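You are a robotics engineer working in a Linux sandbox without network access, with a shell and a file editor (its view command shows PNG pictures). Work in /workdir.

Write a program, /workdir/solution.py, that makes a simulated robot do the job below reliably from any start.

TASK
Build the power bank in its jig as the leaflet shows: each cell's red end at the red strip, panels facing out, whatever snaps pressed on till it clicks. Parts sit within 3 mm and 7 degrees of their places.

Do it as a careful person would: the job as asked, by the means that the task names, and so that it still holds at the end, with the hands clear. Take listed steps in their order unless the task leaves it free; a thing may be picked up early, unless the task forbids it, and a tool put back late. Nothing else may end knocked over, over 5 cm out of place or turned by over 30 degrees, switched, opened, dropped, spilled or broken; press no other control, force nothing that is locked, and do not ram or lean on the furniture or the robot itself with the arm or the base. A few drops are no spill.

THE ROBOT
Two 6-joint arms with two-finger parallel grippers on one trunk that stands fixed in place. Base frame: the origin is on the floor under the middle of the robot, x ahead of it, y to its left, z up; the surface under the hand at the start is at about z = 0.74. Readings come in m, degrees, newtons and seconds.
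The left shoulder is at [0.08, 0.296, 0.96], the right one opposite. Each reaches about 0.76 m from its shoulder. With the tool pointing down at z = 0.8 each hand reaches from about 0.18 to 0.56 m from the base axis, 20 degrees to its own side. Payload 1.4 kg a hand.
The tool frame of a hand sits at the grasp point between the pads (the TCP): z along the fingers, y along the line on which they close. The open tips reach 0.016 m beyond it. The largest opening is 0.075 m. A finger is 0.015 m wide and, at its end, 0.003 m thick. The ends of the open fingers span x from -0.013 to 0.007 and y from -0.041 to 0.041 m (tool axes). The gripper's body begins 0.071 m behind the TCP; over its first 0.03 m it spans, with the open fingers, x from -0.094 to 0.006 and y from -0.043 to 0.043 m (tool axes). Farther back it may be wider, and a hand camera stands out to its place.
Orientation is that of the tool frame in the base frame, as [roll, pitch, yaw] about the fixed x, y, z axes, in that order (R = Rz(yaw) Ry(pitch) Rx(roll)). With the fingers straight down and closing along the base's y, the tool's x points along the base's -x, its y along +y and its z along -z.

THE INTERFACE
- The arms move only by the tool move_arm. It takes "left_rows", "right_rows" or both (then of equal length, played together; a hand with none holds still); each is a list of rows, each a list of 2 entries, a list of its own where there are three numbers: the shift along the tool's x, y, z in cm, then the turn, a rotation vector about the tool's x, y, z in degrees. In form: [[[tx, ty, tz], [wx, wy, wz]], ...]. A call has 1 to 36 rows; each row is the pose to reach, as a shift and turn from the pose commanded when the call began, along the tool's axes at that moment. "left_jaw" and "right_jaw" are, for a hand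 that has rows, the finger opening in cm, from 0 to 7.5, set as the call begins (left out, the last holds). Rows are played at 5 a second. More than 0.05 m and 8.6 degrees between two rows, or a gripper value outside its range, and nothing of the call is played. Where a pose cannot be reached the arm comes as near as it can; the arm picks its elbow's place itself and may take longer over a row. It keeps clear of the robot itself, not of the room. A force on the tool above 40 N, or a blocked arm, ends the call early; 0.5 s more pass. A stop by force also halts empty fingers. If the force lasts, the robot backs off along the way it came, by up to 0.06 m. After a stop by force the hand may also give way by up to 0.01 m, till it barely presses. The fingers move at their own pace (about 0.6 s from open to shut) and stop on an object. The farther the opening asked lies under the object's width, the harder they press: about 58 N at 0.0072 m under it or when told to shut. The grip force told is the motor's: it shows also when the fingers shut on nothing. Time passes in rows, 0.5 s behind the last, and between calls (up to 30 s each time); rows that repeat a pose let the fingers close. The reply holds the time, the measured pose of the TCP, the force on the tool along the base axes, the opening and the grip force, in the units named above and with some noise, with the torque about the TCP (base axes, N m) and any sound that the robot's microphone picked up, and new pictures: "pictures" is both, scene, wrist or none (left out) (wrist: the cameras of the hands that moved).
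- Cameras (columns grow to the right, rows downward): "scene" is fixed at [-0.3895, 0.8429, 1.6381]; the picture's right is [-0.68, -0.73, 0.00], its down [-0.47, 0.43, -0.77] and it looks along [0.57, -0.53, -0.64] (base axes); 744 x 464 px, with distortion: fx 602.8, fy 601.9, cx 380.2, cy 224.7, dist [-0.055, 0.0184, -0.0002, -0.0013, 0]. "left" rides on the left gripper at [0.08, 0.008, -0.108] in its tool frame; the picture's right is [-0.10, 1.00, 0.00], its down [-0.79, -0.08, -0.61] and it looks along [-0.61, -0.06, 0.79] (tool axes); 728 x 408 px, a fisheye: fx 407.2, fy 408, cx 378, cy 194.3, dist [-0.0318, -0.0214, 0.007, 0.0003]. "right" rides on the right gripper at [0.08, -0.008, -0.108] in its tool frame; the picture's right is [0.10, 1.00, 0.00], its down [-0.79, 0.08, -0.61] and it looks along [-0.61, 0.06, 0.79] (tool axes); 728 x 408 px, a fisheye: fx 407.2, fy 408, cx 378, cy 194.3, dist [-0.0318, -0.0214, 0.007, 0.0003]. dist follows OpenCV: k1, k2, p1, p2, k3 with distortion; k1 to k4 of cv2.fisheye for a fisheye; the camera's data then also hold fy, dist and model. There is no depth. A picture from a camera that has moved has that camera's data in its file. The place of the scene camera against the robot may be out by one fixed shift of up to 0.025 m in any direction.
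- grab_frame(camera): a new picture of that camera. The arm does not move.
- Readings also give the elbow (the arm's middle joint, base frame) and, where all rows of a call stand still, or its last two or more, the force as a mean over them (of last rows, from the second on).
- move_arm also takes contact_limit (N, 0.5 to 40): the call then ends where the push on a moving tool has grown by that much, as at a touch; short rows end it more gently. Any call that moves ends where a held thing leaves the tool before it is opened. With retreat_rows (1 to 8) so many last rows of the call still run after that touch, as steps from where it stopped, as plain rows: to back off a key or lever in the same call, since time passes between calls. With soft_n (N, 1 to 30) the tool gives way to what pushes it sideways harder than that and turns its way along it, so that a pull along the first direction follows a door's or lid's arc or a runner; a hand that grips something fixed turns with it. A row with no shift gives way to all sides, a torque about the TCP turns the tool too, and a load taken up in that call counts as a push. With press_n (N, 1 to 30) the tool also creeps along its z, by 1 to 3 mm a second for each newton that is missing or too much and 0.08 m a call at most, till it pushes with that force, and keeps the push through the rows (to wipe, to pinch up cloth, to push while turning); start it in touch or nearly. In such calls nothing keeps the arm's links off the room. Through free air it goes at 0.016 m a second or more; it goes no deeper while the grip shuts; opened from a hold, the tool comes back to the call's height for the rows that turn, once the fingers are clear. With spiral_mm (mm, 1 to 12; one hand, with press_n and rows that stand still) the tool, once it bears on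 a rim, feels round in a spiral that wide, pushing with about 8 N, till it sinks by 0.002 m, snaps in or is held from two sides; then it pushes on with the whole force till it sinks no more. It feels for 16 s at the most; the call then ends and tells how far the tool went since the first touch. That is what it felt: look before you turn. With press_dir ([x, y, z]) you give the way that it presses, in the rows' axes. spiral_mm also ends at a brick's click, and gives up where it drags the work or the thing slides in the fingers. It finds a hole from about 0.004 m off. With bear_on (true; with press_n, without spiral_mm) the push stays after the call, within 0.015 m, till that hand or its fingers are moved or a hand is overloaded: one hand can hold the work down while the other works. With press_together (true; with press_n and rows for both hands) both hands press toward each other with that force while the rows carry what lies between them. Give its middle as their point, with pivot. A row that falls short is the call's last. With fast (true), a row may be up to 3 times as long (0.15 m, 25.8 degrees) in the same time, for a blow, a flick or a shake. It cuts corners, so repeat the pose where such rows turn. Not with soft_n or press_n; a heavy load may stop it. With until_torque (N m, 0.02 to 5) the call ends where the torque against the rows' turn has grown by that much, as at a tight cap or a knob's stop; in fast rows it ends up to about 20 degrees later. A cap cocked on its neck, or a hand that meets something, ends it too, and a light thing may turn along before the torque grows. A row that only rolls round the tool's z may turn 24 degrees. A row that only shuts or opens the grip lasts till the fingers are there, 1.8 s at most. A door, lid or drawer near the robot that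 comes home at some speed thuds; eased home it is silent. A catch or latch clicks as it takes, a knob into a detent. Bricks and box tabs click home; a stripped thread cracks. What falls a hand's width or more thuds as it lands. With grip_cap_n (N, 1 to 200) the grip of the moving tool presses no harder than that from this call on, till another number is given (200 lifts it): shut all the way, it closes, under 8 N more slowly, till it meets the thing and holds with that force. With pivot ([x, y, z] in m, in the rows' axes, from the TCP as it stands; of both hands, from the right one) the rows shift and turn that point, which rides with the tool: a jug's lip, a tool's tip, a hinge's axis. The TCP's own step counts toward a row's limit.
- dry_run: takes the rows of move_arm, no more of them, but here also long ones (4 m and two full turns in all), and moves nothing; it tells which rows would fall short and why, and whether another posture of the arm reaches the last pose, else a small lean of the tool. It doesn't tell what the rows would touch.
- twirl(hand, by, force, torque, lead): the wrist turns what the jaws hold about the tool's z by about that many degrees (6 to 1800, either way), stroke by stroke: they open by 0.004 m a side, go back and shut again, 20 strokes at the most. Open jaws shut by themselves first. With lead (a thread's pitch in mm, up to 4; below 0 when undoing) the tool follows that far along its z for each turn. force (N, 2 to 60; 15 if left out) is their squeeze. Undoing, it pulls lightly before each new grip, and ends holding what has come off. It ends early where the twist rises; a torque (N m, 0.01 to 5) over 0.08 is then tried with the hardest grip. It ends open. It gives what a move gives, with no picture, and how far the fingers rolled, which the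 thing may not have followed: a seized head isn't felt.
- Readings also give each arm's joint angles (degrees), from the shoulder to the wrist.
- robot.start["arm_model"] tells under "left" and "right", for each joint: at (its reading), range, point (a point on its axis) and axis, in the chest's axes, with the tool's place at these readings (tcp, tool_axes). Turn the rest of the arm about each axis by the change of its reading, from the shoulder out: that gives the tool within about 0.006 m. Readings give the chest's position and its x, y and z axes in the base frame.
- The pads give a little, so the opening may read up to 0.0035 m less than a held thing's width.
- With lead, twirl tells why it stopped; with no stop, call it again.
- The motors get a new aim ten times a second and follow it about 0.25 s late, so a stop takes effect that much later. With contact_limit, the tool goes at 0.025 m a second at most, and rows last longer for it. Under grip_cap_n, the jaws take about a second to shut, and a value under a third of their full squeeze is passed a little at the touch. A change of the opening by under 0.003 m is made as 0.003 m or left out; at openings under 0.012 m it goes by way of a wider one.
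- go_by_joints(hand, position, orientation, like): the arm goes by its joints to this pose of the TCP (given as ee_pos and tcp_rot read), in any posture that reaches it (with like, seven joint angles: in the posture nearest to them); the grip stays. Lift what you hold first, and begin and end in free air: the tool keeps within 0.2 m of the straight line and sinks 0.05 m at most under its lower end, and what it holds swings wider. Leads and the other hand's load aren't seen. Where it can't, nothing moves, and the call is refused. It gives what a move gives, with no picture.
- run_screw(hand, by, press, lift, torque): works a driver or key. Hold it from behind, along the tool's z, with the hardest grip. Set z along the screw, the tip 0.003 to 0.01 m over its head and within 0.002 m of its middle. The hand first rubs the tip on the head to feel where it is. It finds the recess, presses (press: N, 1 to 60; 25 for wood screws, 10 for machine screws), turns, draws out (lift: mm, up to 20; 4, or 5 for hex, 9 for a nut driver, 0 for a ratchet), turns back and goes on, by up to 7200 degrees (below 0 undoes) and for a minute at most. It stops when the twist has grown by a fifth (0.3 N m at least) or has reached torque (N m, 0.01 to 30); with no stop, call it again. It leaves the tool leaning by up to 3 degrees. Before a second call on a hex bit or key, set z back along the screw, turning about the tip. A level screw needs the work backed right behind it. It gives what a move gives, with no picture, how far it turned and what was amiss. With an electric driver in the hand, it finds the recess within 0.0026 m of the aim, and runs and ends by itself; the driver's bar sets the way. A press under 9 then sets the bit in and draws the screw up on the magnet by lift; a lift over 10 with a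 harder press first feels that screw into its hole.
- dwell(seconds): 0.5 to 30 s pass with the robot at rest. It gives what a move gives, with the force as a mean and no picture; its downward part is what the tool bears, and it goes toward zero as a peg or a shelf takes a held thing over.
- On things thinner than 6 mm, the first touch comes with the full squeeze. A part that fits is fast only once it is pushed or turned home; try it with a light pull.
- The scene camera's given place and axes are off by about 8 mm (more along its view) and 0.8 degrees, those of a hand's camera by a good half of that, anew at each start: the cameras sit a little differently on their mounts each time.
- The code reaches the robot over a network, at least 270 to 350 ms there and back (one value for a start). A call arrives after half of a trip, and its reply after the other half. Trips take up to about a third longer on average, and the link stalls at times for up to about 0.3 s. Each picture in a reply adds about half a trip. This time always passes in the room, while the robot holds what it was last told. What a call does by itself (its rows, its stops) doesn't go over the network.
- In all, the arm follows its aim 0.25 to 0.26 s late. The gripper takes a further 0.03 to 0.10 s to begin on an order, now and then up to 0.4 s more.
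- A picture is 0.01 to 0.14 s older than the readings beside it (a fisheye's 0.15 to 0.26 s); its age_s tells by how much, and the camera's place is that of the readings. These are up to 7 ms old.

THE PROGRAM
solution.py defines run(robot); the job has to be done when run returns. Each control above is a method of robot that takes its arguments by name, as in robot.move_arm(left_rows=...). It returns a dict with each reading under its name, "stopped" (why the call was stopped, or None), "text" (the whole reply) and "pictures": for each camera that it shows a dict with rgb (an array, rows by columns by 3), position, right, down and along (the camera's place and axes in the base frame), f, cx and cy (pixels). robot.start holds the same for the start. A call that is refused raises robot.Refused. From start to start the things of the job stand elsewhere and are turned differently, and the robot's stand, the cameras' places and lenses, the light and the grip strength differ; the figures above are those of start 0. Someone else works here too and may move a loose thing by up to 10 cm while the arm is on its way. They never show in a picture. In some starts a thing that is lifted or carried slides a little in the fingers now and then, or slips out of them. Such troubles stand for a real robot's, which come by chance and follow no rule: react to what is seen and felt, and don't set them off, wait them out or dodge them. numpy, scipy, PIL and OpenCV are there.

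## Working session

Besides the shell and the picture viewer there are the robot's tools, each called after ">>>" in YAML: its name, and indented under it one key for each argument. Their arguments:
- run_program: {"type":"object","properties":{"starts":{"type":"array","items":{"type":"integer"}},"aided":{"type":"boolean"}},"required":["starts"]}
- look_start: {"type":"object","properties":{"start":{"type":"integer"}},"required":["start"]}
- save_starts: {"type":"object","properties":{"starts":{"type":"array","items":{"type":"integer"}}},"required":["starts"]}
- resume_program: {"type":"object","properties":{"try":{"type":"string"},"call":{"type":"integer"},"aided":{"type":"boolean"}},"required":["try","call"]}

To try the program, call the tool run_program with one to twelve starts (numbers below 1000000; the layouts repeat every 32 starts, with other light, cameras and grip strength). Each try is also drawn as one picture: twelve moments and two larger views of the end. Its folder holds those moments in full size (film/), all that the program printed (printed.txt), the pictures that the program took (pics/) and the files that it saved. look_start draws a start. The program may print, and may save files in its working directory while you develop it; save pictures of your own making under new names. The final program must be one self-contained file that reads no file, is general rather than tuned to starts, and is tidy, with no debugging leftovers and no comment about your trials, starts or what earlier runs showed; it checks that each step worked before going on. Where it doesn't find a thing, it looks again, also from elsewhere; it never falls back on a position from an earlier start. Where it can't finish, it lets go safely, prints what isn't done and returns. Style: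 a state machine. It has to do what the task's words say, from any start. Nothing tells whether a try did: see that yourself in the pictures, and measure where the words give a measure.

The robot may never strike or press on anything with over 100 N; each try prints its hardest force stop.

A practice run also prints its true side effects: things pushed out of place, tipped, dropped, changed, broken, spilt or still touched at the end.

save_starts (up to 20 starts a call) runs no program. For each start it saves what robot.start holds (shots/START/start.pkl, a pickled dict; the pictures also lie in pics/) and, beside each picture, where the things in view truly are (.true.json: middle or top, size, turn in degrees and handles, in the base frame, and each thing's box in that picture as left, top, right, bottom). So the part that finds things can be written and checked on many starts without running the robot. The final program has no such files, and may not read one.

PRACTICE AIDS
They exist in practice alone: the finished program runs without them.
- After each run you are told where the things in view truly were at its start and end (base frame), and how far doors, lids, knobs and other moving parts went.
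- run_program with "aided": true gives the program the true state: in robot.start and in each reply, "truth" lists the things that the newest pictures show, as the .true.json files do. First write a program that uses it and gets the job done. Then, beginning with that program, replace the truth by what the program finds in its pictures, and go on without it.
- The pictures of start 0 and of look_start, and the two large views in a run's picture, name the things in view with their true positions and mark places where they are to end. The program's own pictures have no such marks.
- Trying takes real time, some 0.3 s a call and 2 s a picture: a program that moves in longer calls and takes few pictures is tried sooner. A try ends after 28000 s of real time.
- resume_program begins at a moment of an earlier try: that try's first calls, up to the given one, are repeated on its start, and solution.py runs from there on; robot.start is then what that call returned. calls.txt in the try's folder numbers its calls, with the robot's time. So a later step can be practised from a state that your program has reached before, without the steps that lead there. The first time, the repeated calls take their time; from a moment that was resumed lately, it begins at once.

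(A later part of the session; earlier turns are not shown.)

```bash
cd /workdir && sed -n 1,330p src/m_job.py
```

```text
# ---------------------------------------------------------------- the job

# Where each hand looks from: x, distance from the middle line, z, turn outward, lean, opening.
LOOKOUTS = [(0.27, 0.39, 0.97, 24, -5, WIDE), (0.24, 0.26, 0.95, -10, -20, 0.045), (0.36, 0.18, 0.97, -10, -3, 0),
            (0.44, 0.18, 0.93, -3, 25, 0), (0.40, 0.50, 0.95, -20, 8, 0)]
SEARCH_GRID = [np.array([x, y, TABLE_Z]) for x in (0.27, 0.44, 0.61) for y in np.arange(-0.54, 0.64, 0.195)]
MOST_SETBACKS = 10          # in any one step
LOAD = 2.2                  # newtons with which a part bears on a ledge
SOFTNESS = 7.5 * MM         # how far the hand gives way sideways to a newton
IN_PADS = np.array([1, 0, 1, 0, 1, 0])      # the motions that flat pads leave to a part
GRASP_DOUBT = spread([1.8, 0.2, 1.3], [0.3, 1.5, 0.25])
SLIDE_DOUBT = spread([5, 0.2, 5], [0.3, 10, 0.25])


def lookout(arm, x, y, z, yaw, pitch):
    return pose(pointing(yaw * arm.side, pitch), (x, y * arm.side, z))


def parking(arm):
    return lookout(arm, 0.22, 0.52, 0.97, 35, 0)


def hover(T, height):
    """A pose from which the hand comes straight down on T, or along its fingers where it leans sideways."""
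    return shift(*unit(Z - T[2, 1] * T[:3, 1]) * height) @ T


@dataclass(eq=False)
class Step:
    """The building in of one part."""

    kind: Kind
    seat: np.ndarray
    part: Body = None           # once it has been let go in the seat
    done: bool = False          # whether it has been seen in place or, if it snaps, heard to click
    doubt: float = 1.0          # how likely it is to need a press
    taps: int = 0
    setbacks: float = 0.0


class Job:
    """The state machine: each state is a method that gives the next one."""

    def __init__(self, robot):
        self.rig, self.kinds = Rig(robot), kinds_in_order()
        self.scene = Scene(self.rig.arms)
        self.steps = [Step(kind, seat) for kind in self.kinds.values() for seat in kind.seats]
        self.step = self.steps[0]
        self.active = self.part = self.carry = self.last_seen = None
        self.frame = self.goal = self.taken = None
        self.rounds, self.snaps, self.pops, self.glances = 0, 0, 0, []

    def run(self, state):
        while state:
            try:
                state = state()
            except Halted:
                state = self.setback(self.recover)

    # ------------------------------------------------------------ helpers

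    @property
    def kind(self):
        return self.step.kind

    @property
    def arm(self):
        return self.carry.arm

    @property
    def floor(self):
        """The height above which the hands may move freely."""
        held = [arm.holding for arm in self.rig.arms]
        tops = [apply(body.pose, body.shape.corners)[:, 2].max() for body in self.scene.bodies() if body not in held]
        return max(tops + [TABLE_Z + 45 * MM]) + 15 * MM

    @property
    def clicked(self):
        """Whether something has snapped since the part was taken or touched."""
        return self.rig.snaps > self.snaps

    @property
    def unsnapped(self):
        """How many of the placed parts still have to snap."""
        return sum(bool(step.part and step.kind.guides.snap) for step in self.steps) - self.rig.snaps

    @property
    def pressable(self):
        """The steps with a placed part that snaps and is not under the lid."""
        lid = [step.kind.name for step in self.steps].index("lid")
        return [step for step in self.steps[lid if self.steps[lid].part else 0:] if step.part and step.kind.guides.snap]

    def setback(self, state, weight=1.0):
        """Goes on with that state, unless too much has gone wrong in this step."""
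        self.step.setbacks += weight
        if self.step.setbacks <= MOST_SETBACKS:
            return state
        return self.give_up if self.step.setbacks <= MOST_SETBACKS + 3 else self.report

    def planner(self, part):
        return Planner(self.scene, part, self.step.seat)

    def shun(self):
        """Makes the present grasp less likely to be chosen again."""
        self.part.shunned.append((self.arm, self.carry.index))

    def lose(self):
        """Forgets a part that is not where it was thought to be."""
        self.last_seen = self.part.place
        self.scene.parts.remove(self.part)
        self.part = None
        return self.setback(self.search)

    def travel(self, arm, T, jaw=None, margin=0.0):
        """Takes one hand to T, over all things, while the other keeps out of its way."""
        if self.active not in (None, arm):
            self.park()
        self.active, arm.bias, arm.jaw = arm, np.zeros(3), jaw or arm.opening
        T = shift(*off_plate(hand_points(T, arm.jaw))) @ T
        if arm.adrift:
            self.rig.play(arm, self.rig.line(arm, arm.pose_at(self.rig.raised(arm, arm.aim, self.floor)), 0.01))
            with suppress(Halted):
                self.rig.jump(arm, arm.aim)
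        self.rig.play(arm, self.rig.route(arm, T, self.floor + margin), jaw)

    def view_from(self, arm, T, jaw=None):
        self.travel(arm, T, jaw)
        return self.rig.look(arm)

    def park(self):
        if self.active:
            self.travel(self.active, parking(self.active), margin=0.03)
        self.active = None

    def look_at(self, point, distance=0.11):
        """A picture of that point, if a hand can get there."""
        arm, T = vantage(self.scene, self.rig.arms, point, distance)
        with suppress(Halted):
            if arm:
                view = self.view_from(arm, T, WIDE)
                self.scene.sight_fixtures(view)
                return view

    def housing_in(self, view):
        """The housing's pose as a picture shows it, or else as it is known."""
        frame = self.scene.sight(view, self.scene.housing)
        return self.scene.housing.pose if frame is None else frame

    def gripping(self, arm):
        """Whether the fingers are as far apart as the grasp should keep them."""
        width, askew = self.kind.grasps.widths[self.carry.index], 10 * MM * abs(self.carry.pick[2, 1])
        return -2.2 * MM - 0.05 * width < arm.opening - width < 0.2 * MM + 0.05 * width + askew

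    def gauge(self, view):
        """Finds how the part sits in the fingers. Since things behind it may mislead, a change has to suit
        the picture before as well; and since the hand shades the part, no shading is expected."""
        arm, shape, flat = view.arm, self.part.shape, np.zeros(3)
        self.part.pose = arm.held
        present, taken = inv(arm.grasp @ arm.mount), inv(self.taken @ arm.mount)
        others = self.scene.around(view, self.part)
        self.glances = self.glances[-1:] + [(view, others)]
        near = fit_shape(view, shape, taken, carried(GRASP_DOUBT, self.taken), flat, others)
        choices = [(present, 1.1), (between(present, near.T, 2)[0], 1.07), (near.T, 1.0)]
        if near.score < 0.5 and len(self.glances) > 1:
            slid = fit_shape(view, shape, taken, carried(SLIDE_DOUBT, self.taken), flat, others).T
            if shape.distance(apply(inv(arm.mount @ slid), PAD_POINTS)).min() < 0:
                choices.append((slid, 0.6))
        best = np.argmax([trust * sum(0.05 + support(picture, shape, T, flat, behind) for picture, behind in self.glances)
                          for T, trust in choices])
        arm.grasp = inv(arm.mount @ choices[best][0])
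        if best == 3:
            self.taken = self.taken @ from_twist(to_twist(inv(self.taken) @ arm.grasp) * IN_PADS)
        self.part.pose = arm.held

    def measure(self, view):
        """Fits the held part and the housing to one picture; gives whether the housing showed."""
        scene = self.scene
        self.gauge(view)
        frame = scene.sight(view, scene.housing)
        if frame is not None:
            self.frame = frame
        return frame is not None

    def tool_at(self, offset=(0, 0, 0, 0)):
        """The tool's pose that holds the part in its seat, moved by an offset (x, y, z, turn) in the housing's axes."""
        seat = shift(*self.goal[:3, 3] + offset[:3]) @ turn(Z, offset[3]) @ pose(self.goal[:3, :3])
        return self.frame @ seat @ self.arm.grasp

    def landing(self):
        """By how much the held part's foot is off its seat (x, y, z, turn) in the housing's axes,
        and the heights of its two ends."""
        held, kind = inv(self.frame) @ self.arm.held, self.kind
        points = kind.foot + np.vstack([0 * Z, kind.ends * (kind.axle is None)]) @ self.goal[:3, :3]
        misses = apply(held, points) - apply(self.goal, points)
        return np.r_[misses[0], wrap(heading(held) - heading(self.goal))], misses[1:, 2]

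    def touch_down(self, offset, within, tries):
        """Lowers the held part lightly till it lands near an offset (x, y) from its seat, and gives its landing."""
        arm, guides = self.arm, self.kind.guides
        for _ in range(tries):
            self.rig.hop(arm, self.tool_at(np.r_[offset, 0, 0]), guides.entry + 7 * MM, guides.ledge - 8 * MM)
            miss = self.landing()[0]
            arm.bias = arm.bias + 0.5 * self.frame[:3, :2] @ (offset - miss[:2])
            if norm(offset - miss[:2]) < within or self.clicked:
                break
        return miss

    def slide(self, offset, push=(0, 0)):
        """Pushes the held part along what it bears on, to an offset, and gives its landing."""
        foot = apply(inv(self.arm.grasp), self.kind.foot)
        self.rig.rub(self.arm, self.tool_at(offset), foot, LOAD, self.frame[:3, :2] @ push)
        return self.landing()

    def rub_in(self):
        """Sets the part down and rubs it to and fro, edging sideways, till it drops in; gives whether it did.
        The push that it takes each way is learnt from stroke to stroke."""
        guides = self.kind.guides
        start, *targets = guides.zigzag()
        miss, heights = self.slide(self.touch_down(start, 2.4 * MM, 3) * [1, 1, 1, 0])
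        ledge = heights - max(heights.mean() - guides.ledge - 3 * MM, 0)
        pushes = np.outer([1, -1], 0.5 * unit(guides.stroke))
        for count, target in enumerate(targets):
            drops = ledge - heights
            if self.clicked or heights.max() < guides.low or min(drops.mean(), drops.min() / 0.6) > guides.sink:
                return np.abs(miss[:2]).max() < 6 * MM
            if np.abs(miss[:2]).max() > 9 * MM:
                break
            miss, heights = self.slide(np.r_[target, miss[2], 0], pushes[count % 2])
            pushes[count % 2] += (0.6 * (target - miss[:2]) / SOFTNESS).clip(-0.4, 0.4)
            pushes = pushes.clip(-1 - 2 * (guides.stroke > 0), 1 + 2 * (guides.stroke > 0))
        return False

    def set_on(self):
        """Sets the part down till it lands on its seat; gives whether it did."""
        return norm(self.touch_down(np.zeros(2), 0.9 * MM, 8)[:2]) < 0.9 * MM or self.clicked

    def lay_down(self, goal):
        """Sets the held part on the table, so that it comes to rest at the goal."""
        arm = self.active
        tool = eased(goal @ arm.grasp)
        tool[2, 3] += TABLE_Z - apply(tool @ inv(arm.grasp), self.part.shape.points)[:, 2].min()
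        self.travel(arm, shift(z=14 * MM) @ tool)
        self.rig.hop(arm, tool, 11 * MM, -7 * MM)
        self.leave_at(goal)

    def touch(self, arm, T, tip):
        """Sets the shut fingertips lightly on what lies under them at the pose T."""
        self.rig.settle(arm, shift(z=7 * MM) @ T, tip, 0.8 * MM, 2.5 * MM, 3, 5 * MM)
        self.rig.hop(arm, T, 4 * MM, -7 * MM)

    def let_go(self):
        """Opens the fingers as far as there is room, and lifts them clear."""
        rig, arm = self.rig, self.active
        rig.relax(arm)
        shut = arm.opening
        jaws = np.minimum(shut + np.array([3.6, 4.8, 6.5, 9, 12]) * MM, WIDE)
        room = clearance(hand_points(np.tile(arm.pose, (len(jaws), 1, 1)), jaws), self.scene.bodies(arm.holding))
        jaw = jaws[np.minimum.accumulate(room) >= min(room[0] - 0.1 * MM, 1.5 * MM)][-1]
        for jaw in jaw, jaw + 3 * MM:
            rig.grip(arm, jaw)
            if arm.opening > shut + 2 * MM:
                break
        if shut + 2 * MM < arm.opening < jaw - 2.5 * MM:
            rig.grip(arm, arm.opening - 0.5 * MM)
        arm.holding = None
        rig.play(arm, rig.line(arm, hover(arm.pose, 22 * MM), 5 * MM))

    def leave_at(self, T):
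        """Notes where the active hand leaves the part."""
        self.part.pose, self.part.cov = T, spread(2, 4)
        self.part.pin(self.active, self.active.q)

    def fell_in(self, part):
        """Whether a part that snaps lies in a free seat already; if so, it counts as placed there."""
        for step in self.steps:
            misses = apply(part.pose, part.kind.ends) - apply(self.scene.housing.pose @ step.seat, part.kind.ends)
            if step.kind is part.kind and step.kind.guides.snap and not step.part and np.abs(misses).max() < 6 * MM:
                step.part, step.doubt, part.seat, self.last_seen = part, 1.0, step.seat, None
        return part.seat is not None

    def in_seat(self, view):
        """Whether a picture shows both ends of the placed part in their seat; None if it does not show the part.
        It may lean a little in its guides, and its distance from the camera tells least."""
        part, kind = self.part, self.kind
        seat = self.housing_in(view) @ part.seat
        self.leave_at(seat)
        part.cov = carried(spread([1.5, 1.5, 3], 2.5 + 2.5 * unit(np.abs(kind.ends[0]))), shift(*kind.foot))
        if self.scene.examine(view, part, least=FAINT)[0] > FAINT:
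            ends = apply(part.pose, kind.ends)
            misses, rays = ends - apply(seat, kind.ends), unit(ends - view.camera[:3, 3])
            misses -= rays * (rays * misses).sum(1, keepdims=True).clip(-3.5 * MM, 3.5 * MM)
            return np.linalg.norm(misses, axis=1).max() < 3 * MM and angle_between(part.pose[:3, 2], seat[:3, 2]) < 10 * DEG

    # ------------------------------------------------------------ states

    def overview(self):
        """Both hands look over the table; their cameras are gauged on the fingers, and all things are found."""
        rig, scene, views = self.rig, self.scene, []
        for arm in sorted(rig.arms, key=lambda arm: -abs(arm.pose[1, 3])):
            rig.jump(arm, arm.joints_for(parking(arm)))
        for arm in rig.arms:
            own = []
            for *spot, jaw in LOOKOUTS:
                rig.play(arm, rig.line(arm, shift(x=-0.01 * self.step.setbacks) @ lookout(arm, *spot), 0.035), jaw)
                own.append(rig.look(arm))
                own[-1].hidden[:] = 0
            rig.play(arm, rig.line(arm, parking(arm), 0.035))
            arm.mount = find_mount(arm.hand, [(view, view.opening) for view in own[:2]])[0]
            arm.wood = wood_colour([view.mask_fingers() for view in own])
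            views += own
        scene.find_housing(views)
        if not scene.housing:
            return self.setback(self.overview)
        scene.find_leaflet(views)
        scene.take_stock(views, self.kinds)
        return self.choose

    def choose(self):
        """Takes up the leaflet's next step; before a new kind of part, all that snaps has to have clicked."""
        waiting, pressable = [step for step in self.steps if not step.part], self.pressable
        if self.rig.pops > self.pops:
            self.pops, near = self.rig.pops, (self.scene.housing.pose @ self.step.seat)[:3, 3]
            for step in pressable:
                step.doubt = max(step.doubt, 0.9 * np.exp(-max(step.part.distance(near), 0) / 0.04))
        if pressable and not (waiting and pressable[-1].kind is waiting[0].kind):
            if self.unsnapped > 0 or any(step.doubt == 1 for step in pressable):
                self.step = max(pressable, key=lambda step: step.doubt)
                return self.tap
```

```bash
cd /workdir && sed -n 331,600p src/m_job.py
```

```text
            for step in pressable:
                step.done, step.doubt = True, 0.01
                self.scene.merge(step.part)
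        if not waiting:
            return self.finish
        self.step = waiting[0]
        return self.plan

    def plan(self):
        """Picks the part, the hand and the grasp."""
        self.scene.refresh()
        loose, arms = self.scene.loose(self.kind), self.rig.arms
        planners = [self.planner(part) for part in [part for part in loose if self.scene.on_housing(part.place)] or loose]
        if not planners:
            return self.setback(self.search)
        carries = [planner.direct(planner.part.pose, arms) for planner in planners]
        if cheapest(carries).cost > DETOUR + 1:
            carries = [planner.plan(planner.part.pose, arms) for planner in planners]
        self.carry = cheapest(carries)
        self.part = planners[carries.index(self.carry)].part
        return self.inspect if np.isfinite(self.carry.cost) else self.draw_near

    def draw_near(self):
        """Drags a part that no grasp reaches to a better distance, with the fingertips hooked over its edge."""
        rig, scene, part = self.rig, self.scene, self.part
        out = min(((part.place - arm.base[:3, 3]) * [1, 1, 0] for arm in rig.arms), key=norm)
        way = unit(out) * np.sign(0.35 - norm(out))
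        hook = part.hook(way)
        arm, T, tip, cost = fingertips_on(rig.arms, hook, scene.bodies(part), None, 0, range(-56, 57, 7))
        if not (np.isfinite(cost) and scene.reexamine(self.view_from(arm, shift(z=30 * MM) @ T, WIDE), part)):
            return self.lose()
        if np.isfinite(self.planner(part).plan(part.pose, rig.arms).cost):
            return self.setback(self.plan, 0.5)
        T = shift(*part.hook(way) - hook) @ T
        self.travel(arm, shift(z=20 * MM) @ T, 0)
        self.touch(arm, T, tip)
        start = arm.pose
        for step in self.planner(part).drag(way):
            rig.rub(arm, shift(*step) @ start, tip, 2, 1.5 * way)
        self.leave_at(shift(*(arm.pose - start)[:2, 3]) @ part.pose)
        rig.play(arm, rig.line(arm, shift(z=20 * MM) @ arm.pose, 8 * MM))
        return self.setback(self.plan)

    def search(self):
        """Looks for a part of the next kind: where one was last seen, round that place, then all over the table."""
        scene, views = self.scene, []
        centre = scene.housing.place if self.last_seen is None else np.r_[self.last_seen[:2], TABLE_Z]
        near = [centre + 0.07 * way for way in (0 * X, -X, Y, X, -Y)] if self.last_seen is not None else []
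        known = len(scene.loose(self.kind))
        for point in near + sorted(SEARCH_GRID, key=lambda point: norm(point - centre)):
            view = self.look_at(point, 0.12 + 0.01 * (self.step.setbacks % 3))
            if view:
                views = views[-2:] + [view]
                scene.find(views, self.kind)
            if len(scene.loose(self.kind)) > known:
                scene.ground(scene.parts[-1])
                return self.choose if self.fell_in(scene.parts[-1]) else self.plan
        return self.plan

    def inspect(self):
        """Looks at the part from just above, and plans the grasp anew on what it sees."""
        part, scene = self.part, self.scene
        for _ in range(3):
            arm, planned = self.arm, self.carry.pick
            view = self.view_from(arm, hover(planned, 35 * MM + 0.25 * part.kind.size.max()), WIDE)
            scene.sight_fixtures(view)
            if not scene.reexamine(view, part):
                view = self.look_at(part.place)
                if not (view and scene.reexamine(view, part)):
                    return self.lose()
            if not self.step.taps and self.fell_in(part):
                return self.choose
            for other in scene.parts:
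                if other is not part and other.seat is None and other.distance(part.place) < 0.05:
                    scene.examine(view, other, 2)
            planner = self.planner(part)
            carry = planner.plan(part.pose, [arm])
            if carry.cost > self.carry.cost + 2:
                carry = planner.plan(part.pose, self.rig.arms)
            if not np.isfinite(carry.cost):
                return self.setback(self.plan)
            self.carry, moved = carry, to_twist(inv(planned) @ carry.pick)
            if carry.arm is arm and norm(moved[:3]) < 0.025 and norm(moved[3:]) < 22 * DEG:
                break
        return self.take

    def take(self):
        """Comes down over the part, shuts the fingers, makes sure that they hold it, and lifts it.
        It is set down again if the housing may have come up with it."""
        rig, arm, part, carry = self.rig, self.arm, self.part, self.carry
        self.travel(arm, hover(carry.pick, 26 * MM), carry.opening)
        rig.settle(arm, hover(carry.pick, 14 * MM), PAD, 1 * MM, 2.5 * MM, 3, 4 * MM)
        rig.settle(arm, carry.pick, PAD, 0.8 * MM, 0.8 * MM, 5)
        miss = to_twist(inv(carry.pick) @ arm.pose)
        rig.grip(arm, 0)
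        if not self.gripping(arm):
            rig.grip(arm, carry.opening)
            rig.play(arm, rig.line(arm, hover(arm.pose, 24 * MM), 5 * MM))
            self.shun()
            return self.setback(self.plan)
        arm.holding, part.anchor, askew = part, None, inv(part.pose) @ arm.pose
        arm.grasp = self.taken = part.kind.grasps.poses[carry.index] @ from_twist(miss * IN_PADS)
        self.frame, self.goal = self.scene.housing.pose, inv(self.scene.housing.pose) @ carry.goal
        self.rounds, self.snaps, self.glances = 0, rig.snaps, []
        bed, gripped, inside = part.pose, arm.pose, self.scene.on_housing(part.place) and part.place[2] < TABLE_Z + 36 * MM
        rig.play(arm, rig.line(arm, hover(arm.pose, 24 * MM), 4 * MM) + [arm.joints_for(hover(arm.pose, 45 * MM))])
        view = rig.look(arm)
        if inside and self.scene.sight(view, self.scene.housing) is None:
            rig.settle(arm, gripped, PAD, 1 * MM, 1.5 * MM, 3)
            self.leave_at(bed)
            self.let_go()
            self.shun()
            return self.setback(self.plan)
        if arm.opening > part.kind.grasps.widths[carry.index] + 1 * MM:
            arm.grasp = askew
            return self.setback(self.put_aside, 0.5)
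        self.gauge(view)
        return self.bring if carry.final else self.put_down

    def put_down(self):
        """Lays the part on the table, to take it another way."""
        self.lay_down(self.carry.goal)
        self.let_go()
        return self.setback(self.plan, 0.5)

    def put_aside(self):
        """Gives up a grasp with which the part would not go in."""
        goal = self.planner(self.part).aside(self.arm) if self.kind.stands else None
        if goal is None:
            return self.bring if self.carry.final else self.put_down
        self.shun()
        self.carry.goal, self.carry.final = goal, False
        return self.put_down

    def bring(self):
        """Holds the part over its seat, and sees both in one picture."""
        arm, entry = self.arm, self.kind.guides.entry
        if self.kind.stands and self.rounds == 0 and arm.leeway(self.tool_at((0, 0, entry + 6 * MM, 0))) < 0:
            self.rounds += 1
            return self.setback(self.put_aside)
        seen = self.measure(self.view_from(arm, self.tool_at((0, 0, entry + 14 * MM, 0))))
        if arm.empty:
            return self.setback(self.recover)
        if not seen:
            asides = np.array([self.tool_at((x, y, entry + 30 * MM, 0)) for x, y in ((0, -0.075), (0.04, -0.075), (0, 0.06))])
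            asides = asides[np.isfinite(reach_costs(arm, asides))]
            if any(self.measure(self.view_from(arm, aside)) for aside in asides) or len(asides):
                self.travel(arm, self.tool_at((0, 0, entry + 14 * MM, 0)))
        grasp = arm.grasp
        self.rig.settle(arm, self.tool_at((0, 0, entry + 6 * MM, 0)), inv(grasp)[:3, 3], 0.8 * MM, 2.5 * MM, 3)
        self.measure(self.rig.look(arm))
        return self.insert if np.abs(apply(inv(grasp) @ arm.grasp, PAD) - PAD).max() < 3 * MM else self.setback(self.bring)

    def insert(self):
        """Brings the part into its guides and works it down in them."""
        guides = self.kind.guides
        if not (self.rub_in() if guides.sink else self.set_on()):
            self.rounds += 1
            return self.release if self.clicked else self.setback(self.bring if self.rounds % 3 else self.put_aside)
        miss = self.landing()[0]
        if guides.snap == "held":
            self.rig.press(self.arm, PAD, self.snaps)
            self.rounds += 1
            if not self.clicked and self.rounds < 3:
                return self.setback(self.bring)
        elif miss[2] > guides.home + 1.5 * MM:
            for way in BOTH:
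                miss = self.slide(miss - [0, 0, 2 * MM, 0], 0.7 * way * unit(guides.stroke))[0]
        return self.release

    def release(self):
        """Lets the part go in its seat."""
        step, part = self.step, self.part
        self.leave_at(self.frame @ self.goal)
        step.part, step.doubt, step.taps, part.seat, self.last_seen = part, 1.0, 0, self.goal, None
        self.let_go()
        if not self.kind.guides.snap:
            return self.check
        if self.clicked:
            step.done, step.doubt = True, 0.2 if self.kind.guides.snap == "held" else 1.0
        return self.choose

    def tap(self):
        """Presses a placed part home with the shut fingertips."""
        rig, step, known = self.rig, self.step, self.scene.housing.pose
        top = apply(known @ step.seat, step.kind.shape.bounds[1] * Z)
        arm, T, tip, _ = fingertips_on(rig.arms, top, self.scene.bodies(step.part), self.active, step.taps)
        self.part, self.snaps, step.taps, step.doubt = step.part, rig.snaps, step.taps + 1, step.doubt / 2
        T = self.housing_in(self.view_from(arm, shift(z=20 * MM) @ T, 0)) @ inv(known) @ T
        self.touch(arm, T, tip)
        rig.press(arm, tip, self.snaps - (self.unsnapped <= 0))
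        rig.play(arm, rig.line(arm, shift(z=20 * MM) @ T, 8 * MM))
        if self.clicked or self.unsnapped <= 0:
            step.done, step.doubt = True, 0.01
            return self.choose
        return self.setback(self.choose if step.done else self.check)

    def check(self):
        """Looks whether the part lies in its seat; if it does not, or will not click, it is taken out again."""
        step, part, arm = self.step, self.part, self.active
        seated = self.in_seat(self.view_from(arm, hover(arm.pose, 28 * MM), WIDE))
        for side in () if seated else (0.04, -0.03):
            view = self.look_at(apply(self.scene.housing.pose @ step.seat, side * unit(step.seat[:3, 3] * [1, 1, 0])), 0.08)
            seated = self.in_seat(view) if view else seated
            if seated:
                break
        if not self.kind.guides.snap:
            step.done = bool(seated)
        elif seated and step.taps < 2:
            return self.choose
        elif seated is not None and not np.isfinite(self.planner(part).plan(part.pose, self.rig.arms).cost):
            return self.choose
        if step.done:
            return self.choose
        step.part = part.seat = None
        return self.setback(self.plan)

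    def recover(self):
        """Sorts things out after a move that ended early."""
        arm, step = self.active, self.step
        if not self.scene.housing:
            return self.overview
        if not (arm and arm.holding):
            if step.part:
                return self.choose if step.done or self.kind.guides.snap else self.check
            if self.part and self.carry.arm:
                self.shun()
            return self.plan
        self.part.pose = arm.held
        self.rig.play(arm, [arm.aim] * 4)
        if arm.empty and not step.part:
            arm.holding = None
            return self.lose()
        if step.part or self.clicked:
            return self.release
        self.rounds += 1
        return self.put_aside if self.rounds > 1 else self.bring if self.carry.final else self.put_down

    def give_up(self):
        """Lays down what the hand holds, and takes the hands away."""
        arm = self.active
        if arm and arm.holding:
            goal = None if self.step.part or self.clicked else self.planner(self.part).aside(arm)
            if goal is not None:
                self.lay_down(goal)
            self.let_go()
        return self.finish

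    def finish(self):
        self.park()
        return self.report

    def report(self):
        left = [step.kind.name for step in self.steps if not step.done]
        if self.unsnapped > 0:
            left.append(f"{self.unsnapped} placed but not snapped")
        print("Not done: " + ", ".join(left) if left else "The power bank is built.")


def run(robot):
    job = Job(robot)
    job.run(job.overview)
```

```bash
cd /workdir && cat src/g_parts.py; cat tov.py
```

```text
# ---------------------------------------------------------------- the parts, their seats and the ways to hold them

PAD_OUTLINE = np.array([(6.8, 16), (-5, 16), (-17, 2), (-26, -11)]) * MM
PAD = 11 * MM * Z
PAD_POINTS = np.array([(x, 0, z) for x in (-5, 0, 5) for z in (2, 9, 15)]) * MM
HALF_TURN = turn(Z, np.pi)
EITHER_WAY = (np.eye(4), HALF_TURN)


class Grasps:
    """Poses of the tool in a part's frame, each with the width that it grips and a cost."""

    def __init__(self):
        self.poses, self.widths, self.costs = np.zeros((0, 4, 4)), np.zeros(0), np.zeros(0)

    def add(self, T, width, cost):
        self.poses, self.widths = np.vstack([self.poses, [T]]), np.r_[self.widths, width * MM]
        self.costs = np.r_[self.costs, cost]

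    def from_above(self, across, width, spots, down=-Z):
        """Grasps that close along `across`, at several leans. A spot (x, y, z, cost) is where the fingertips reach."""
        for y in (across, -across):
            for pitch in range(-35, 43, 7):
                R = np.column_stack([np.cross(y, down), y, down]) @ rot(-Y * pitch * DEG)
                corners = PAD_OUTLINE[:, :1] * R[:, 0] + PAD_OUTLINE[:, 1:] * R[:, 2]
                pad = R @ PAD
                pad += down * ((corners @ down).max() - pad @ down)
                for *spot, cost in spots:
                    self.add(pose(R, np.array(spot) * MM - pad), width, cost + (pitch / 30) ** 2)
        return self

    def all_round(self, width, depths):
        """Grasps that close along y and come from any side. A depth (mm, cost) is how far the tips pass the middle."""
        for side in np.eye(4), HALF_TURN:
            for angle in np.arange(0, 360, 7.5) * DEG:
                for depth, cost in depths:
                    self.add(turn(Y, angle) @ side @ shift(-MM, 0, depth * MM - TIP), width, cost + np.sin(2 * angle) ** 2 / 2)
        return self


@dataclass
class Guides:
    """How a part goes into its seat; heights are over the seat, all in millimetres."""

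    entry: float                # where it meets the highest rim
    ledge: float                # where it hangs when it misses
    sink: float                 # by how much it has to drop from where it first landed to count as in
    low: float                  # under which it is in, wherever it first landed
    home: float                 # where it is let go
    stroke: tuple = (0, 0)      # how far it is rubbed to and fro
    edging: tuple = (0,)        # through which offsets it is edged meanwhile, square to the strokes
    snap: str = ""              # "held" or "tapped": whether it is first pressed on before or after it is let go

    def __post_init__(self):
        for name in "entry", "ledge", "sink", "low", "home", "stroke", "edging":
            setattr(self, name, np.array(getattr(self, name)) * MM)

    def zigzag(self):
        """The offsets at which the part is set down and at which its strokes end."""
        across = np.interp(np.arange(0, len(self.edging) - 1, 0.1), np.arange(len(self.edging)), self.edging)
        sides = np.r_[0, (-1) ** np.arange(len(across) - 1)]
        return np.outer(across, self.stroke == 0) + np.outer(sides, self.stroke)


@dataclass(eq=False)
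class Kind:
    """What the parts of one kind have in common."""

    name: str
    shape: Shape
    hues: list                  # the colours to look for
    grasps: Grasps
    seats: list                 # in the housing (mm)
    guides: Guides
    rests: tuple = (np.eye(4),)  # the turns in which it may lie; the first is upright
    twins: tuple = (np.eye(4),)  # the turns that leave it as it was
    flips: tuple = ()           # the turns that leave its outline as it was, but not its marks
    guises: tuple = ()          # the ways of lying that look much alike from one side
    axle: np.ndarray = None     # about which it is round
    roll: int = 25              # how far the hand may lean sideways when it takes the part
    play: float = 14 * MM       # how much wider than the part the fingers best open
    levels: float = 10 * DEG    # up to which tilt it is taken to lie flat
    stands: bool = True         # whether it can be put down upright on the table

    def __post_init__(self):
        self.seats = [shift(*np.array(seat) * MM) for seat in self.seats]
        self.size = self.shape.bounds[1] - self.shape.bounds[0]
        self.foot = self.shape.bounds[0] * Z
        self.area = 0.25 * self.size.min() * self.size.max()
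        self.ends = np.outer(BOTH, self.size / 2 * (X if self.size[0] >= self.size[1] else Y))

    def likelihood(self, T):
        """A part is likeliest to stand upright, and least likely to lie upside down."""
        return 0.9 + 0.1 * T[2, 2] if len(self.rests) > 1 else 1.0

    def half_height(self, T):
        return -(self.shape.points @ T[2, :3]).min()

    def stances(self, T):
        """The poses that look like T and suit the grasps: a round part may be spun about its axle."""
        if self.axle is None:
            return [T]
        spins = T @ np.array([turn(self.axle, angle) for angle in np.arange(0, 360, 3) * DEG])
        if abs(T[2, :3] @ self.axle) > 0.9:
            return spins[:60:6]
        return [spins[(spins[:, 2, :3] @ np.roll(self.axle, 1)).argmax()]]


def quarter_turns(axis, quarters=(1, 2, 3)):
    return [np.eye(4)] + [turn(axis, q * np.pi / 2) for q in quarters]


def strip_kind(name, colour, hue, side):
    grasps = Grasps().from_above(Y, 3.3, [(x, 0, 0.6, (x / 45) ** 2) for x in np.arange(-55, 56, 11)])
    guides = Guides(11, 8.6, 3.7, 3.6, 3, (3.5, 0), np.array([-3.5, 3, -8]) * side)
    return Kind(name, strip_shape(colour), [hue], grasps, [(BAY, 34.8 * side, 17.6)], guides,
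                quarter_turns(X, [1]), EITHER_WAY, roll=40, stands=False)


def panel_kind(name, shape, hue, end):
    grasps = Grasps().from_above(X, 3.6, [(0, y, 1.3, (y / 15) ** 2) for y in np.arange(-14, 15, 7)])
    guides = Guides(10.8, 10.7, 6.5, 4.4, 2, (0, 2.8), np.array([0, -2.5, 2]) * end)
    return Kind(name, shape, [hue], grasps, [(103.4 * end, 0, 21.4)], guides,
                quarter_turns(Y, [1, 3]), flips=[HALF_TURN], roll=40, stands=False)


def cell_kind():
    grasps = Grasps().from_above(X, 18, [(0, y, -4, (y / 20) ** 2) for y in np.arange(-18, 19, 6)])
    grasps.from_above(Y, 65, [(0, 0, -3, 3)])
    guides = Guides(17.3, 14.5, 7, 10, 4.5, (0, 2.5), (0, 1), "tapped")
    return Kind("cell", cell_shape(), ["green"], grasps, [(x, 0, 18) for x in BAYS[::-1]], guides, flips=[HALF_TURN], axle=Y, levels=0)


def board_kind():
    grasps = Grasps().from_above(Y, 33.4, [(x, 0, -0.8, ((x - 9) / 6) ** 2) for x in (7, 9, 11)])
    grasps.from_above(Y, 48, [(x, 0, -6, 1.5 + (x / 10) ** 2) for x in (-6, 0, 6)])
    return Kind("circuit board", board_shape(), ["green"], grasps, [(80, 0, 18)], Guides(4.3, 4.3, 3.3, 0.6, 0, (0, 3), (2.5, -2.5, 3)),
                quarter_turns(Y, [2]), flips=[HALF_TURN], play=9 * MM)


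def display_kind():
    grasps = Grasps().all_round(27, [(3.5, 0), (1, 0.4)])
    grasps.from_above(X, 14, [(0, y, -3, 0.3 + (y / 8) ** 2) for y in (-5, 0, 5)])
    return Kind("display", display_shape(), ["blue", "pale"], grasps, [(71, 0, 24.3)],
                Guides(0, 0, 0, 0, 0, snap="held"), quarter_turns(Y, [1, 3, 2]), EITHER_WAY, quarter_turns(Y, [1, 3, 2])[1:])


def bar_kind():
    spots = [(x, 0, z, (x / 40) ** 2 + cost) for x in np.arange(-60, 61, 10) for z, cost in ((-1.9, 0), (-1.2, 0.3))]
    return Kind("bar", bar_shape(), ["yellow"], Grasps().from_above(Y, 12, spots), [(BAY, 16 * s, 30.2) for s in BOTH],
                Guides(3.8, 3.8, 1.2, -2.5, 1.5, (3.5, 0), (4, -2.5, 3), "held"), twins=EITHER_WAY, roll=40)


def lid_kind():
    grasps = Grasps().from_above(Y, 14.5, [(x, 0, 6.3, (x / 22) ** 2) for x in np.arange(-30, 31, 10)])
    return Kind("lid", lid_shape(), ["blue"], grasps, [(0, 0, LID_SEAT)], Guides(13.5, 5, 4.5, 3.5, 1.5, (3, 0), (0, 2.5, -2.5), "held"),
                flips=[HALF_TURN], roll=55)


def button_kind():
    grasps = Grasps().all_round(14.7, [(2.5, 0.6), (0.5, 1.2), (-1.5, 2)])
    grasps.from_above(Y, 14.7, [(0, 0, -3.7, 0), (0, 0, -2.5, 0.3)])
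    for down in X, -X:
        grasps.from_above(Y, 14.7, [(5 * down[0], 0, z, 0.3 + (z / 4) ** 2) for z in (0, 2, 3.5)], down)
    guides = Guides(5.4, 5.4, 2, 1.5, 1.5, (0, 3), (4.5, -2.5, 3), "tapped")
    spins = [turn(Z, angle * DEG) for angle in range(0, 360, 20)]
    return Kind("button", button_shape(), ["red"], grasps, [(-78.2, 0, 43.1)], guides, quarter_turns(Y, [3, 2]), spins,
                [turn(Y, np.pi)], [np.eye(4)] + [spin @ turn(Y, np.pi / 2) for spin in spins[:9]], Z)


def kinds_in_order():
    """The kinds of parts by name, in the order of the leaflet."""
    kinds = [strip_kind("red strip", RED, "red", 1), strip_kind("black strip", BLACK, "black", -1), cell_kind(), board_kind(),
             display_kind(), panel_kind("lamp panel", lamp_panel_shape(), "pale", -1),
             panel_kind("port panel", port_panel_shape(), "orange", 1), bar_kind(), lid_kind(), button_kind()]
    return {kind.name: kind for kind in kinds}


class Body:
    """A thing in the room; a part also has its kind and, once built in, its seat."""

    def __init__(self, shape, T, kind=None, cov=None):
        self.shape, self.pose, self.kind, self.cov = shape, T, kind, cov
        self.seat, self.anchor, self.shunned = None, None, []

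    def pin(self, arm, q):
        """Notes from where the pose was taken, so that it follows what is learnt about that arm."""
        self.anchor = arm, q, inv(arm.pose_at(q)) @ self.pose

    def constrain(self, rows, wanted, doubt):
        """Moves the pose in its likeliest way so that rows @ (small motion) comes to what is wanted."""
        gain = self.cov @ rows.T @ np.linalg.inv(rows @ self.cov @ rows.T + doubt ** 2 * np.eye(len(rows)))
        self.pose, self.cov = self.pose @ from_twist(gain @ wanted), self.cov - gain @ rows @ self.cov

    @property
    def place(self):
        return self.pose[:3, 3]

    def hook(self, way):
        """Where a fingertip has to be to pull the body that way: just behind it and under its top."""
        points = apply(self.pose, self.shape.points) - self.place
        return self.place + way * ((points @ way).min() - 6 * MM) + Z * (points[:, 2].max() - 4 * MM)

    def distance(self, points):
        return self.shape.distance(apply(inv(self.pose), points))
from off import *
from off import _TN
def views_of(run):
    N=int(open(f'runs/{run}/trace.txt').read().split('] overview')[0].split('[')[-1]); job=state(run,N,'choose'); L,P=log(run); Vs=[]; tr={}
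    for a in job.rig.arms: a.errors=error_prior()[0]
    for c in sorted(P):
        if c>N: break
        if c+1 in P and c+1<=N: continue
        Vs.append(view_of(job,run,c))
        for t in Dev.truth: tr[t['name'],tuple(np.round(t['centre'],2))]=t
    return job,Vs,list(tr.values())
def one(run):
    job,Vs,tr=views_of(run)
    S=Scene(job.rig.arms); K=kinds_in_order(); t0=time.time()
    S.find_housing(Vs); S.find_leaflet(Vs); S.take_stock(Vs,K); out=[]
    for p in S.parts:
        d=min([(norm(p.place-x['centre']),x['yaw'],x['tilt']) for x in tr if x['name']==_TN[p.kind.name]] or [(9,0,0)])
        flip='F' if p.kind.name in('lid','port panel','circuit board','lamp panel') and abs(wrap(heading(p.pose)-d[1]*DEG))>.5 else ''
        if p.kind.name in('button','display') and abs(np.arccos(p.pose[2,2].clip(-1,1))/DEG-d[2])>40: flip+='T'
        if d[0]>0.008 or flip: out.append(f"{p.kind.name[:7]}:{d[0]*1e3:.0f}{flip}")
    print(run,f'{time.time()-t0:.0f}s trays {len(S.trays)} views {len(Vs)}',' '.join(out),'MISSING',[k.name for k in K.values() if S.missing(k)],flush=True)
    return S,Vs,tr,K
if __name__=='__main__':
    from multiprocessing import Pool
    def f(r): one(r)
    with Pool(2) as p: p.map(f,[os.path.basename(r) for a in sys.argv[1:] for r in sorted(glob.glob('runs/'+a))],1)
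```

```bash
cd /workdir && cat src/h_find.py; cat off.py; cat show.py
```

```text
# ---------------------------------------------------------------- finding things by their colour

HUES = ["other", "green", "blue", "red", "yellow", "orange", "pale", "black"]
HUE_OF = {GREEN: "green", DARK_GREEN: "green", BLUE: "blue", GLOW: "blue", DIGIT: "blue", RED: "red",
          BORE: "red", YELLOW: "yellow", ORANGE: "orange", WHITE: "pale", GREY: "pale", FLOOR: "pale", METAL: "pale",
          LAMP_RIM: "pale", BLACK: "black", SCREEN: "black"}
WORK_AREA = np.array([(0.13, -0.68), (1.2, 0.76)])


def chroma(rgb):
    logs = np.log(rgb.astype(np.float32) + 4)
    return np.stack([logs[..., 0] - logs[..., 1], logs[..., 1] - logs[..., 2], logs.mean(-1)], -1)


def wood_colour(views):
    """The table's colour as this camera shows it: the white balance for all its pictures."""
    values = np.vstack([chroma(view.rgb[::4, ::4])[view.hidden[::4, ::4] == 0] for view in views])
    return np.median(values[(abs(values[:, 0] - 0.33) < 0.22) & (abs(values[:, 1] - 0.52) < 0.28)], 0)


def hue_map(view):
    if view.hues is None:
        u, v, light = np.moveaxis(chroma(cv2.GaussianBlur(view.rgb, (0, 0), 0.7)) - view.arm.wood, -1, 0)
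        tests = [(u < -0.55) & (v > -0.17), (u < -0.35) & (v < -0.6) & (light > -1.3), u > 0.62, (v > 0.55) & (u < 0.08),
                 (v > 0.35) & (u > 0.22), (u < -0.09) & (v < -0.16) & (light > -0.9), (light < -0.9) & (u < 0.08) & (v < 0.05)]
        view.hues = np.select(tests, range(1, len(HUES))).astype(np.uint8)
    return view.hues


def hues_of(colours):
    hues = np.zeros(len(colours), np.uint8)
    for colour, hue in HUE_OF.items():
        hues[(colours == colour).all(1)] = HUES.index(hue)
    return hues


def hues_at(view, pixels):
    u, v = np.round(pixels[..., 0]).astype(int), np.round(pixels[..., 1]).astype(int)
    return hue_map(view)[v.clip(0, view.height - 1), u.clip(0, view.width - 1)]


def on_level(view, pixels, height):
    camera = view.camera
    rays = view.rays(pixels.astype(float)) @ camera[:3, :3].T
    return camera[:3, 3] + rays * ((height - camera[2, 3]) / np.minimum(rays[:, 2], -0.05))[:, None]


def hull_mask(view, shape, T, margin):
    """The pixels within a margin of the outline of a shape at the pose T in the camera."""
    mask = np.zeros_like(view.hidden)
    seen = apply(T, shape.points)
    pixels = view.project(seen[seen[:, 2] > 0.02])
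    if len(pixels):
        cv2.fillConvexPoly(mask, cv2.convexHull(np.round(pixels).astype(np.int32)), 1)
        mask = cv2.dilate(mask, np.ones((2 * int(margin * view.focal[0] / norm(T[:3, 3]) + 3) + 1,) * 2, np.uint8))
    return mask > 0


def stains(view, hue, taken, height, least, most=1.0):
    """Table points of each patch of that hue that is not taken and whose area lies between the limits."""
    mask = (hue_map(view) == HUES.index(hue)) & (view.hidden == 0) & ~taken
    _, labels, stats, _ = cv2.connectedComponentsWithStats(cv2.dilate(mask.astype(np.uint8), np.ones((5, 5), np.uint8)))
    for label in np.flatnonzero(stats[1:, cv2.CC_STAT_AREA] > 70) + 1:
        points = on_level(view, np.argwhere(mask & (labels == label))[:, ::-1], height)
        middle = np.median(points, 0)
        range_ = norm(middle - view.camera[:3, 3])
        inside = (middle[:2] > WORK_AREA[0]).all() and (middle[:2] < WORK_AREA[1]).all()
        if inside and range_ < 0.7 and least < len(points) * (range_ / view.focal[0]) ** 2 < most:
            yield points


def stencil(shape, rest):
    """Points on the top of a resting shape with their hues, and points round it."""
    corners = apply(rest, shape.points)
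    low, high = corners.min(0), corners.max(0)
    draws = np.random.default_rng(0).uniform(low, high, (300, 3))
    eye, turned = 10 * Z, inv(rest)
    rays = unit(draws * [1, 1, 0] - eye)
    depth, colour, _ = shape.cast(apply(turned, eye), rays @ rest[:3, :3])
    hues = hues_of(colour)
    chosen = np.flatnonzero(np.isfinite(depth) & (hues > 0))[:60]
    tops = eye + rays[chosen] * (depth[chosen, None] + min(3 * MM, (high - low).min() / 2))
    around = unit(np.random.default_rng(1).normal(size=(30, 2)))
    around = around / np.abs(around).max(1, keepdims=True) * (high[:2] + 7 * MM)
    return tops, hues[chosen], np.c_[around, np.zeros(30)]


def best_placing(view, shape, hue, rest, height, points, taken):
    """The place and turn in which a resting shape best covers a patch of colour."""
    tops, hues, around = stencil(shape, rest)
    probes = np.vstack([tops, around])
    rng, to_camera = np.random.default_rng(0), inv(view.camera)
    main = np.linalg.eigh(np.cov(points[:, :2].T))[1][:, 1]
    yaws = np.r_[rng.uniform(0, 2 * np.pi, 600), np.arctan2(main[1], main[0]) + rng.integers(0, 4, 300) * np.pi / 2]
    anchors = tops[rng.integers(0, len(tops), len(yaws))]
    turned = (anchors[:, 0] + 1j * anchors[:, 1]) * np.exp(1j * yaws)
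    trials = np.c_[points[rng.integers(0, len(points), len(yaws)), :2] - np.c_[turned.real, turned.imag], yaws]
    for step in (6, 4, 2.5, 1.5, 1):
        flat = (probes[:, 0] + 1j * probes[:, 1]) * np.exp(1j * trials[:, 2:]) + trials[:, :1] + 1j * trials[:, 1:2]
        pixels = view.project(apply(to_camera, np.stack(np.broadcast_arrays(flat.real, flat.imag, probes[:, 2] + height), -1)))
        found, shown = hues_at(view, pixels), view.shows(pixels)
        u, v = np.round(pixels).astype(int).transpose(2, 0, 1)
        shown &= ~taken[v.clip(0, view.height - 1), u.clip(0, view.width - 1)]
        n = len(tops)
        votes = (np.where(found[:, :n] == hues, 1, -0.5) * shown[:, :n]).mean(1)
        votes -= 0.5 * ((found[:, n:] == HUES.index(hue)) & shown[:, n:]).mean(1)
        best = trials[np.argsort(-votes)[:30]]
        sizes = step * MM * np.array([1, 1, 1 / np.abs(tops[:, :2]).max()])
        trials = np.vstack([best, np.repeat(best, 10, 0) + rng.normal(size=(300, 3)) * sizes])
    return pose(rot(Z * best[0, 2]), (*best[0, :2], height)) @ rest


def painted(view, shape, T, pixels):
    """The hue that a shape at the pose T in the camera gives each pixel, and its distance there.
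    Steep pale faces take on the table's colour, so they count for nothing."""
    depth, colour, normal = shape.cast(inv(T)[:3, 3], view.rays(pixels) @ T[:3, :3])
    hues = hues_of(colour)
    hues[(hues == HUES.index("pale")) & (normal @ (view.up @ T[:3, :3]) < 0.5)] = 0
    return hues, depth


def pixels_over(view, shape, T, margin=0):
    corners = view.project(apply(T, shape.points))
    return np.random.default_rng(0).uniform(corners.min(0) - margin, corners.max(0) + margin, (2000, 2))


def likeness(view, shape, T, others=()):
    """How well the picture's colours agree with a shape at the pose T in the camera, and how much of it shows."""
    pixels = pixels_over(view, shape, T, 6)
    hues, depth = painted(view, shape, T, pixels)
    behind = render(others, view.rays(pixels), Z)[0]
    shown = (hues > 0) & view.shows(pixels) & (behind > depth - MM)
    if shown.sum() < 5:
        return 0.0, 0.0
    found = hues_at(view, pixels)
    beside = found[np.isinf(depth) & np.isinf(behind) & view.shows(pixels)]
    clutter = np.isin(beside, [np.bincount(hues[shown]).argmax(), HUES.index("pale")]).sum() / (len(beside) + 20)
    return (found[shown] == hues[shown]).mean() * min(1, 1.25 - clutter) ** 2, shown.sum() / (hues > 0).sum()


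def hollowness(view, shape, T):
    """Above zero where the picture is darker than round about at the shape's bore, below zero where it is not."""
    pixels = pixels_over(view, shape, T)
    _, colour, normal = shape.cast(inv(T)[:3, 3], view.rays(pixels) @ T[:3, :3])
    bore, red = (colour == BORE).all(1), view.sample(view.rgb, pixels[None])[0, :, 0] + 4.0
    rim = (normal[:, 2] < -0.9) & ~bore
    return np.clip(np.log(np.median(red[rim]) / np.median(red[bore])) - 0.2, -0.2, 0.3) if bore.sum() > 50 else 0.0


def contest(view, shape, T, rival):
    """From 1 to -1: how far the marks on a shape speak for its pose T in the camera rather than the rival pose."""
    pixels = pixels_over(view, shape, T)
    hues = np.array([painted(view, shape, at, pixels)[0] for at in (T, rival)])
    marks = (hues > 0) & (hues != HUES.index("pale")) & (hues[0] != hues[1]) & view.shows(pixels)
    votes = (np.where(hues == hues_at(view, pixels), 1, -1) * marks).sum(1)
    bores = 2 * (hollowness(view, shape, T) - hollowness(view, shape, rival))
    return bores + (votes[0] - votes[1]) / (marks.sum() + 100 * len(pixels) / np.ptp(pixels, axis=0).prod())
# offline access to a run's states and pictures
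import sys,glob,pickle,json,os,time
from show import picfiles
_src=''.join(open(f).read() for f in sorted(glob.glob('/workdir/src/*.py')))
open('/tmp/_all.py','w').write(_src); exec(compile(_src,'/tmp/_all.py','exec'),globals())
_t=open('/workdir/tail.py').read(); exec(_t[:_t.index('#TRACE')],globals())
from dev import overlay
from functools import lru_cache
@lru_cache(8)
def log(run): 
    L=pickle.load(open(f'/workdir/runs/{run}/log.pkl','rb'))
    try: off=int(open(f'/workdir/runs/{run}/off.txt').read())
    except Exception: off=0
    return {n+1+off:l for n,l in enumerate(L)},picfiles(run)[0]
def state(run,call,name=''):
    F=[f for f in sorted(glob.glob(f'/workdir/runs/{run}/st/*{name}.pkl'),key=lambda f:(os.path.basename(f)[:4],os.path.getmtime(f))) if int(os.path.basename(f)[:4])<=call]
    return _load(F[-1])
def view_of(job,run,call):
    L,P=log(run); r=L[call][2]; (h,p),=r['pictures'].items()
    for a in job.rig.arms: a.read(r)
    arm=[a for a in job.rig.arms if a.hand==h][0]
    _Dev.truth=r.get('truth') or []
    return View(arm,{**p,'rgb':cv2.imread(P[call])[...,::-1]}).mask_fingers()
def draw(view,items,s=3,crop=True,gain=1.3,pad=25):
    return overlay(view,[visible_edges(view,sh,T,view.up,ot).pixels for sh,T,ot in items],s,crop,gain,pad=pad)
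def save(ims,path='/workdir/v/a.png',cols=3):
    H=max(i.shape[0] for i in ims); rows=[np.hstack([np.pad(i,((0,H-i.shape[0]),(0,4),(0,0))) for i in ims[k:k+cols]]) for k in range(0,len(ims),cols)]
    W=max(r.shape[1] for r in rows); cv2.imwrite(path,np.vstack([np.pad(r,((0,4),(0,W-r.shape[1]),(0,0))) for r in rows]))
_load=_load; V=_v; U=_U; true=_true; Dev=_Dev
import sys,cv2,numpy as np,glob,pickle,os
from mont import mont
def picfiles(run):
    """call number -> file"""
    L=pickle.load(open(f'/workdir/runs/{run}/log.pkl','rb')); F=sorted(f for f in glob.glob(f'/workdir/runs/{run}/pics/*.png') if not os.path.basename(f).startswith('000'))
    off=0
    try: off=int(open(f'/workdir/runs/{run}/off.txt').read())
    except Exception: pass
    C=[n+1+off for n,(_,_,r) in enumerate(L) for c in r['pictures']]
    return dict(zip(C,F[-len(C):])),len(C),len(F)
if __name__=='__main__':
    ims=[]; crop=(100,660,40,408); s=1.0; cols=3
    for a in sys.argv[1:]:
        if a.startswith('crop='): crop=eval(a[5:]); continue
        if a.startswith('s='): s=float(a[2:]); continue
        if a.startswith('cols='): cols=int(a[5:]); continue
        run,calls=a.split(':'); P,n,m=picfiles(run)
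        if n!=m: print('mismatch',n,m)
        for c in calls.split(','):
            k=min(P,key=lambda k:abs(k-int(c))); im=cv2.imread(P[k])[::-1,::-1][crop[2]:crop[3],crop[0]:crop[1]]
            im=cv2.resize(im,None,fx=s,fy=s,interpolation=cv2.INTER_CUBIC); cv2.putText(im,f'{run[4:]}:{k}',(4,14),0,.5,(255,255,255),1); ims.append(im)
    while len(ims)%cols and len(ims)>cols: ims.append(ims[0]*0)
    cv2.imwrite('/workdir/v/a.png',np.vstack([np.hstack(ims[i:i+cols]) for i in range(0,len(ims),cols)]))
```

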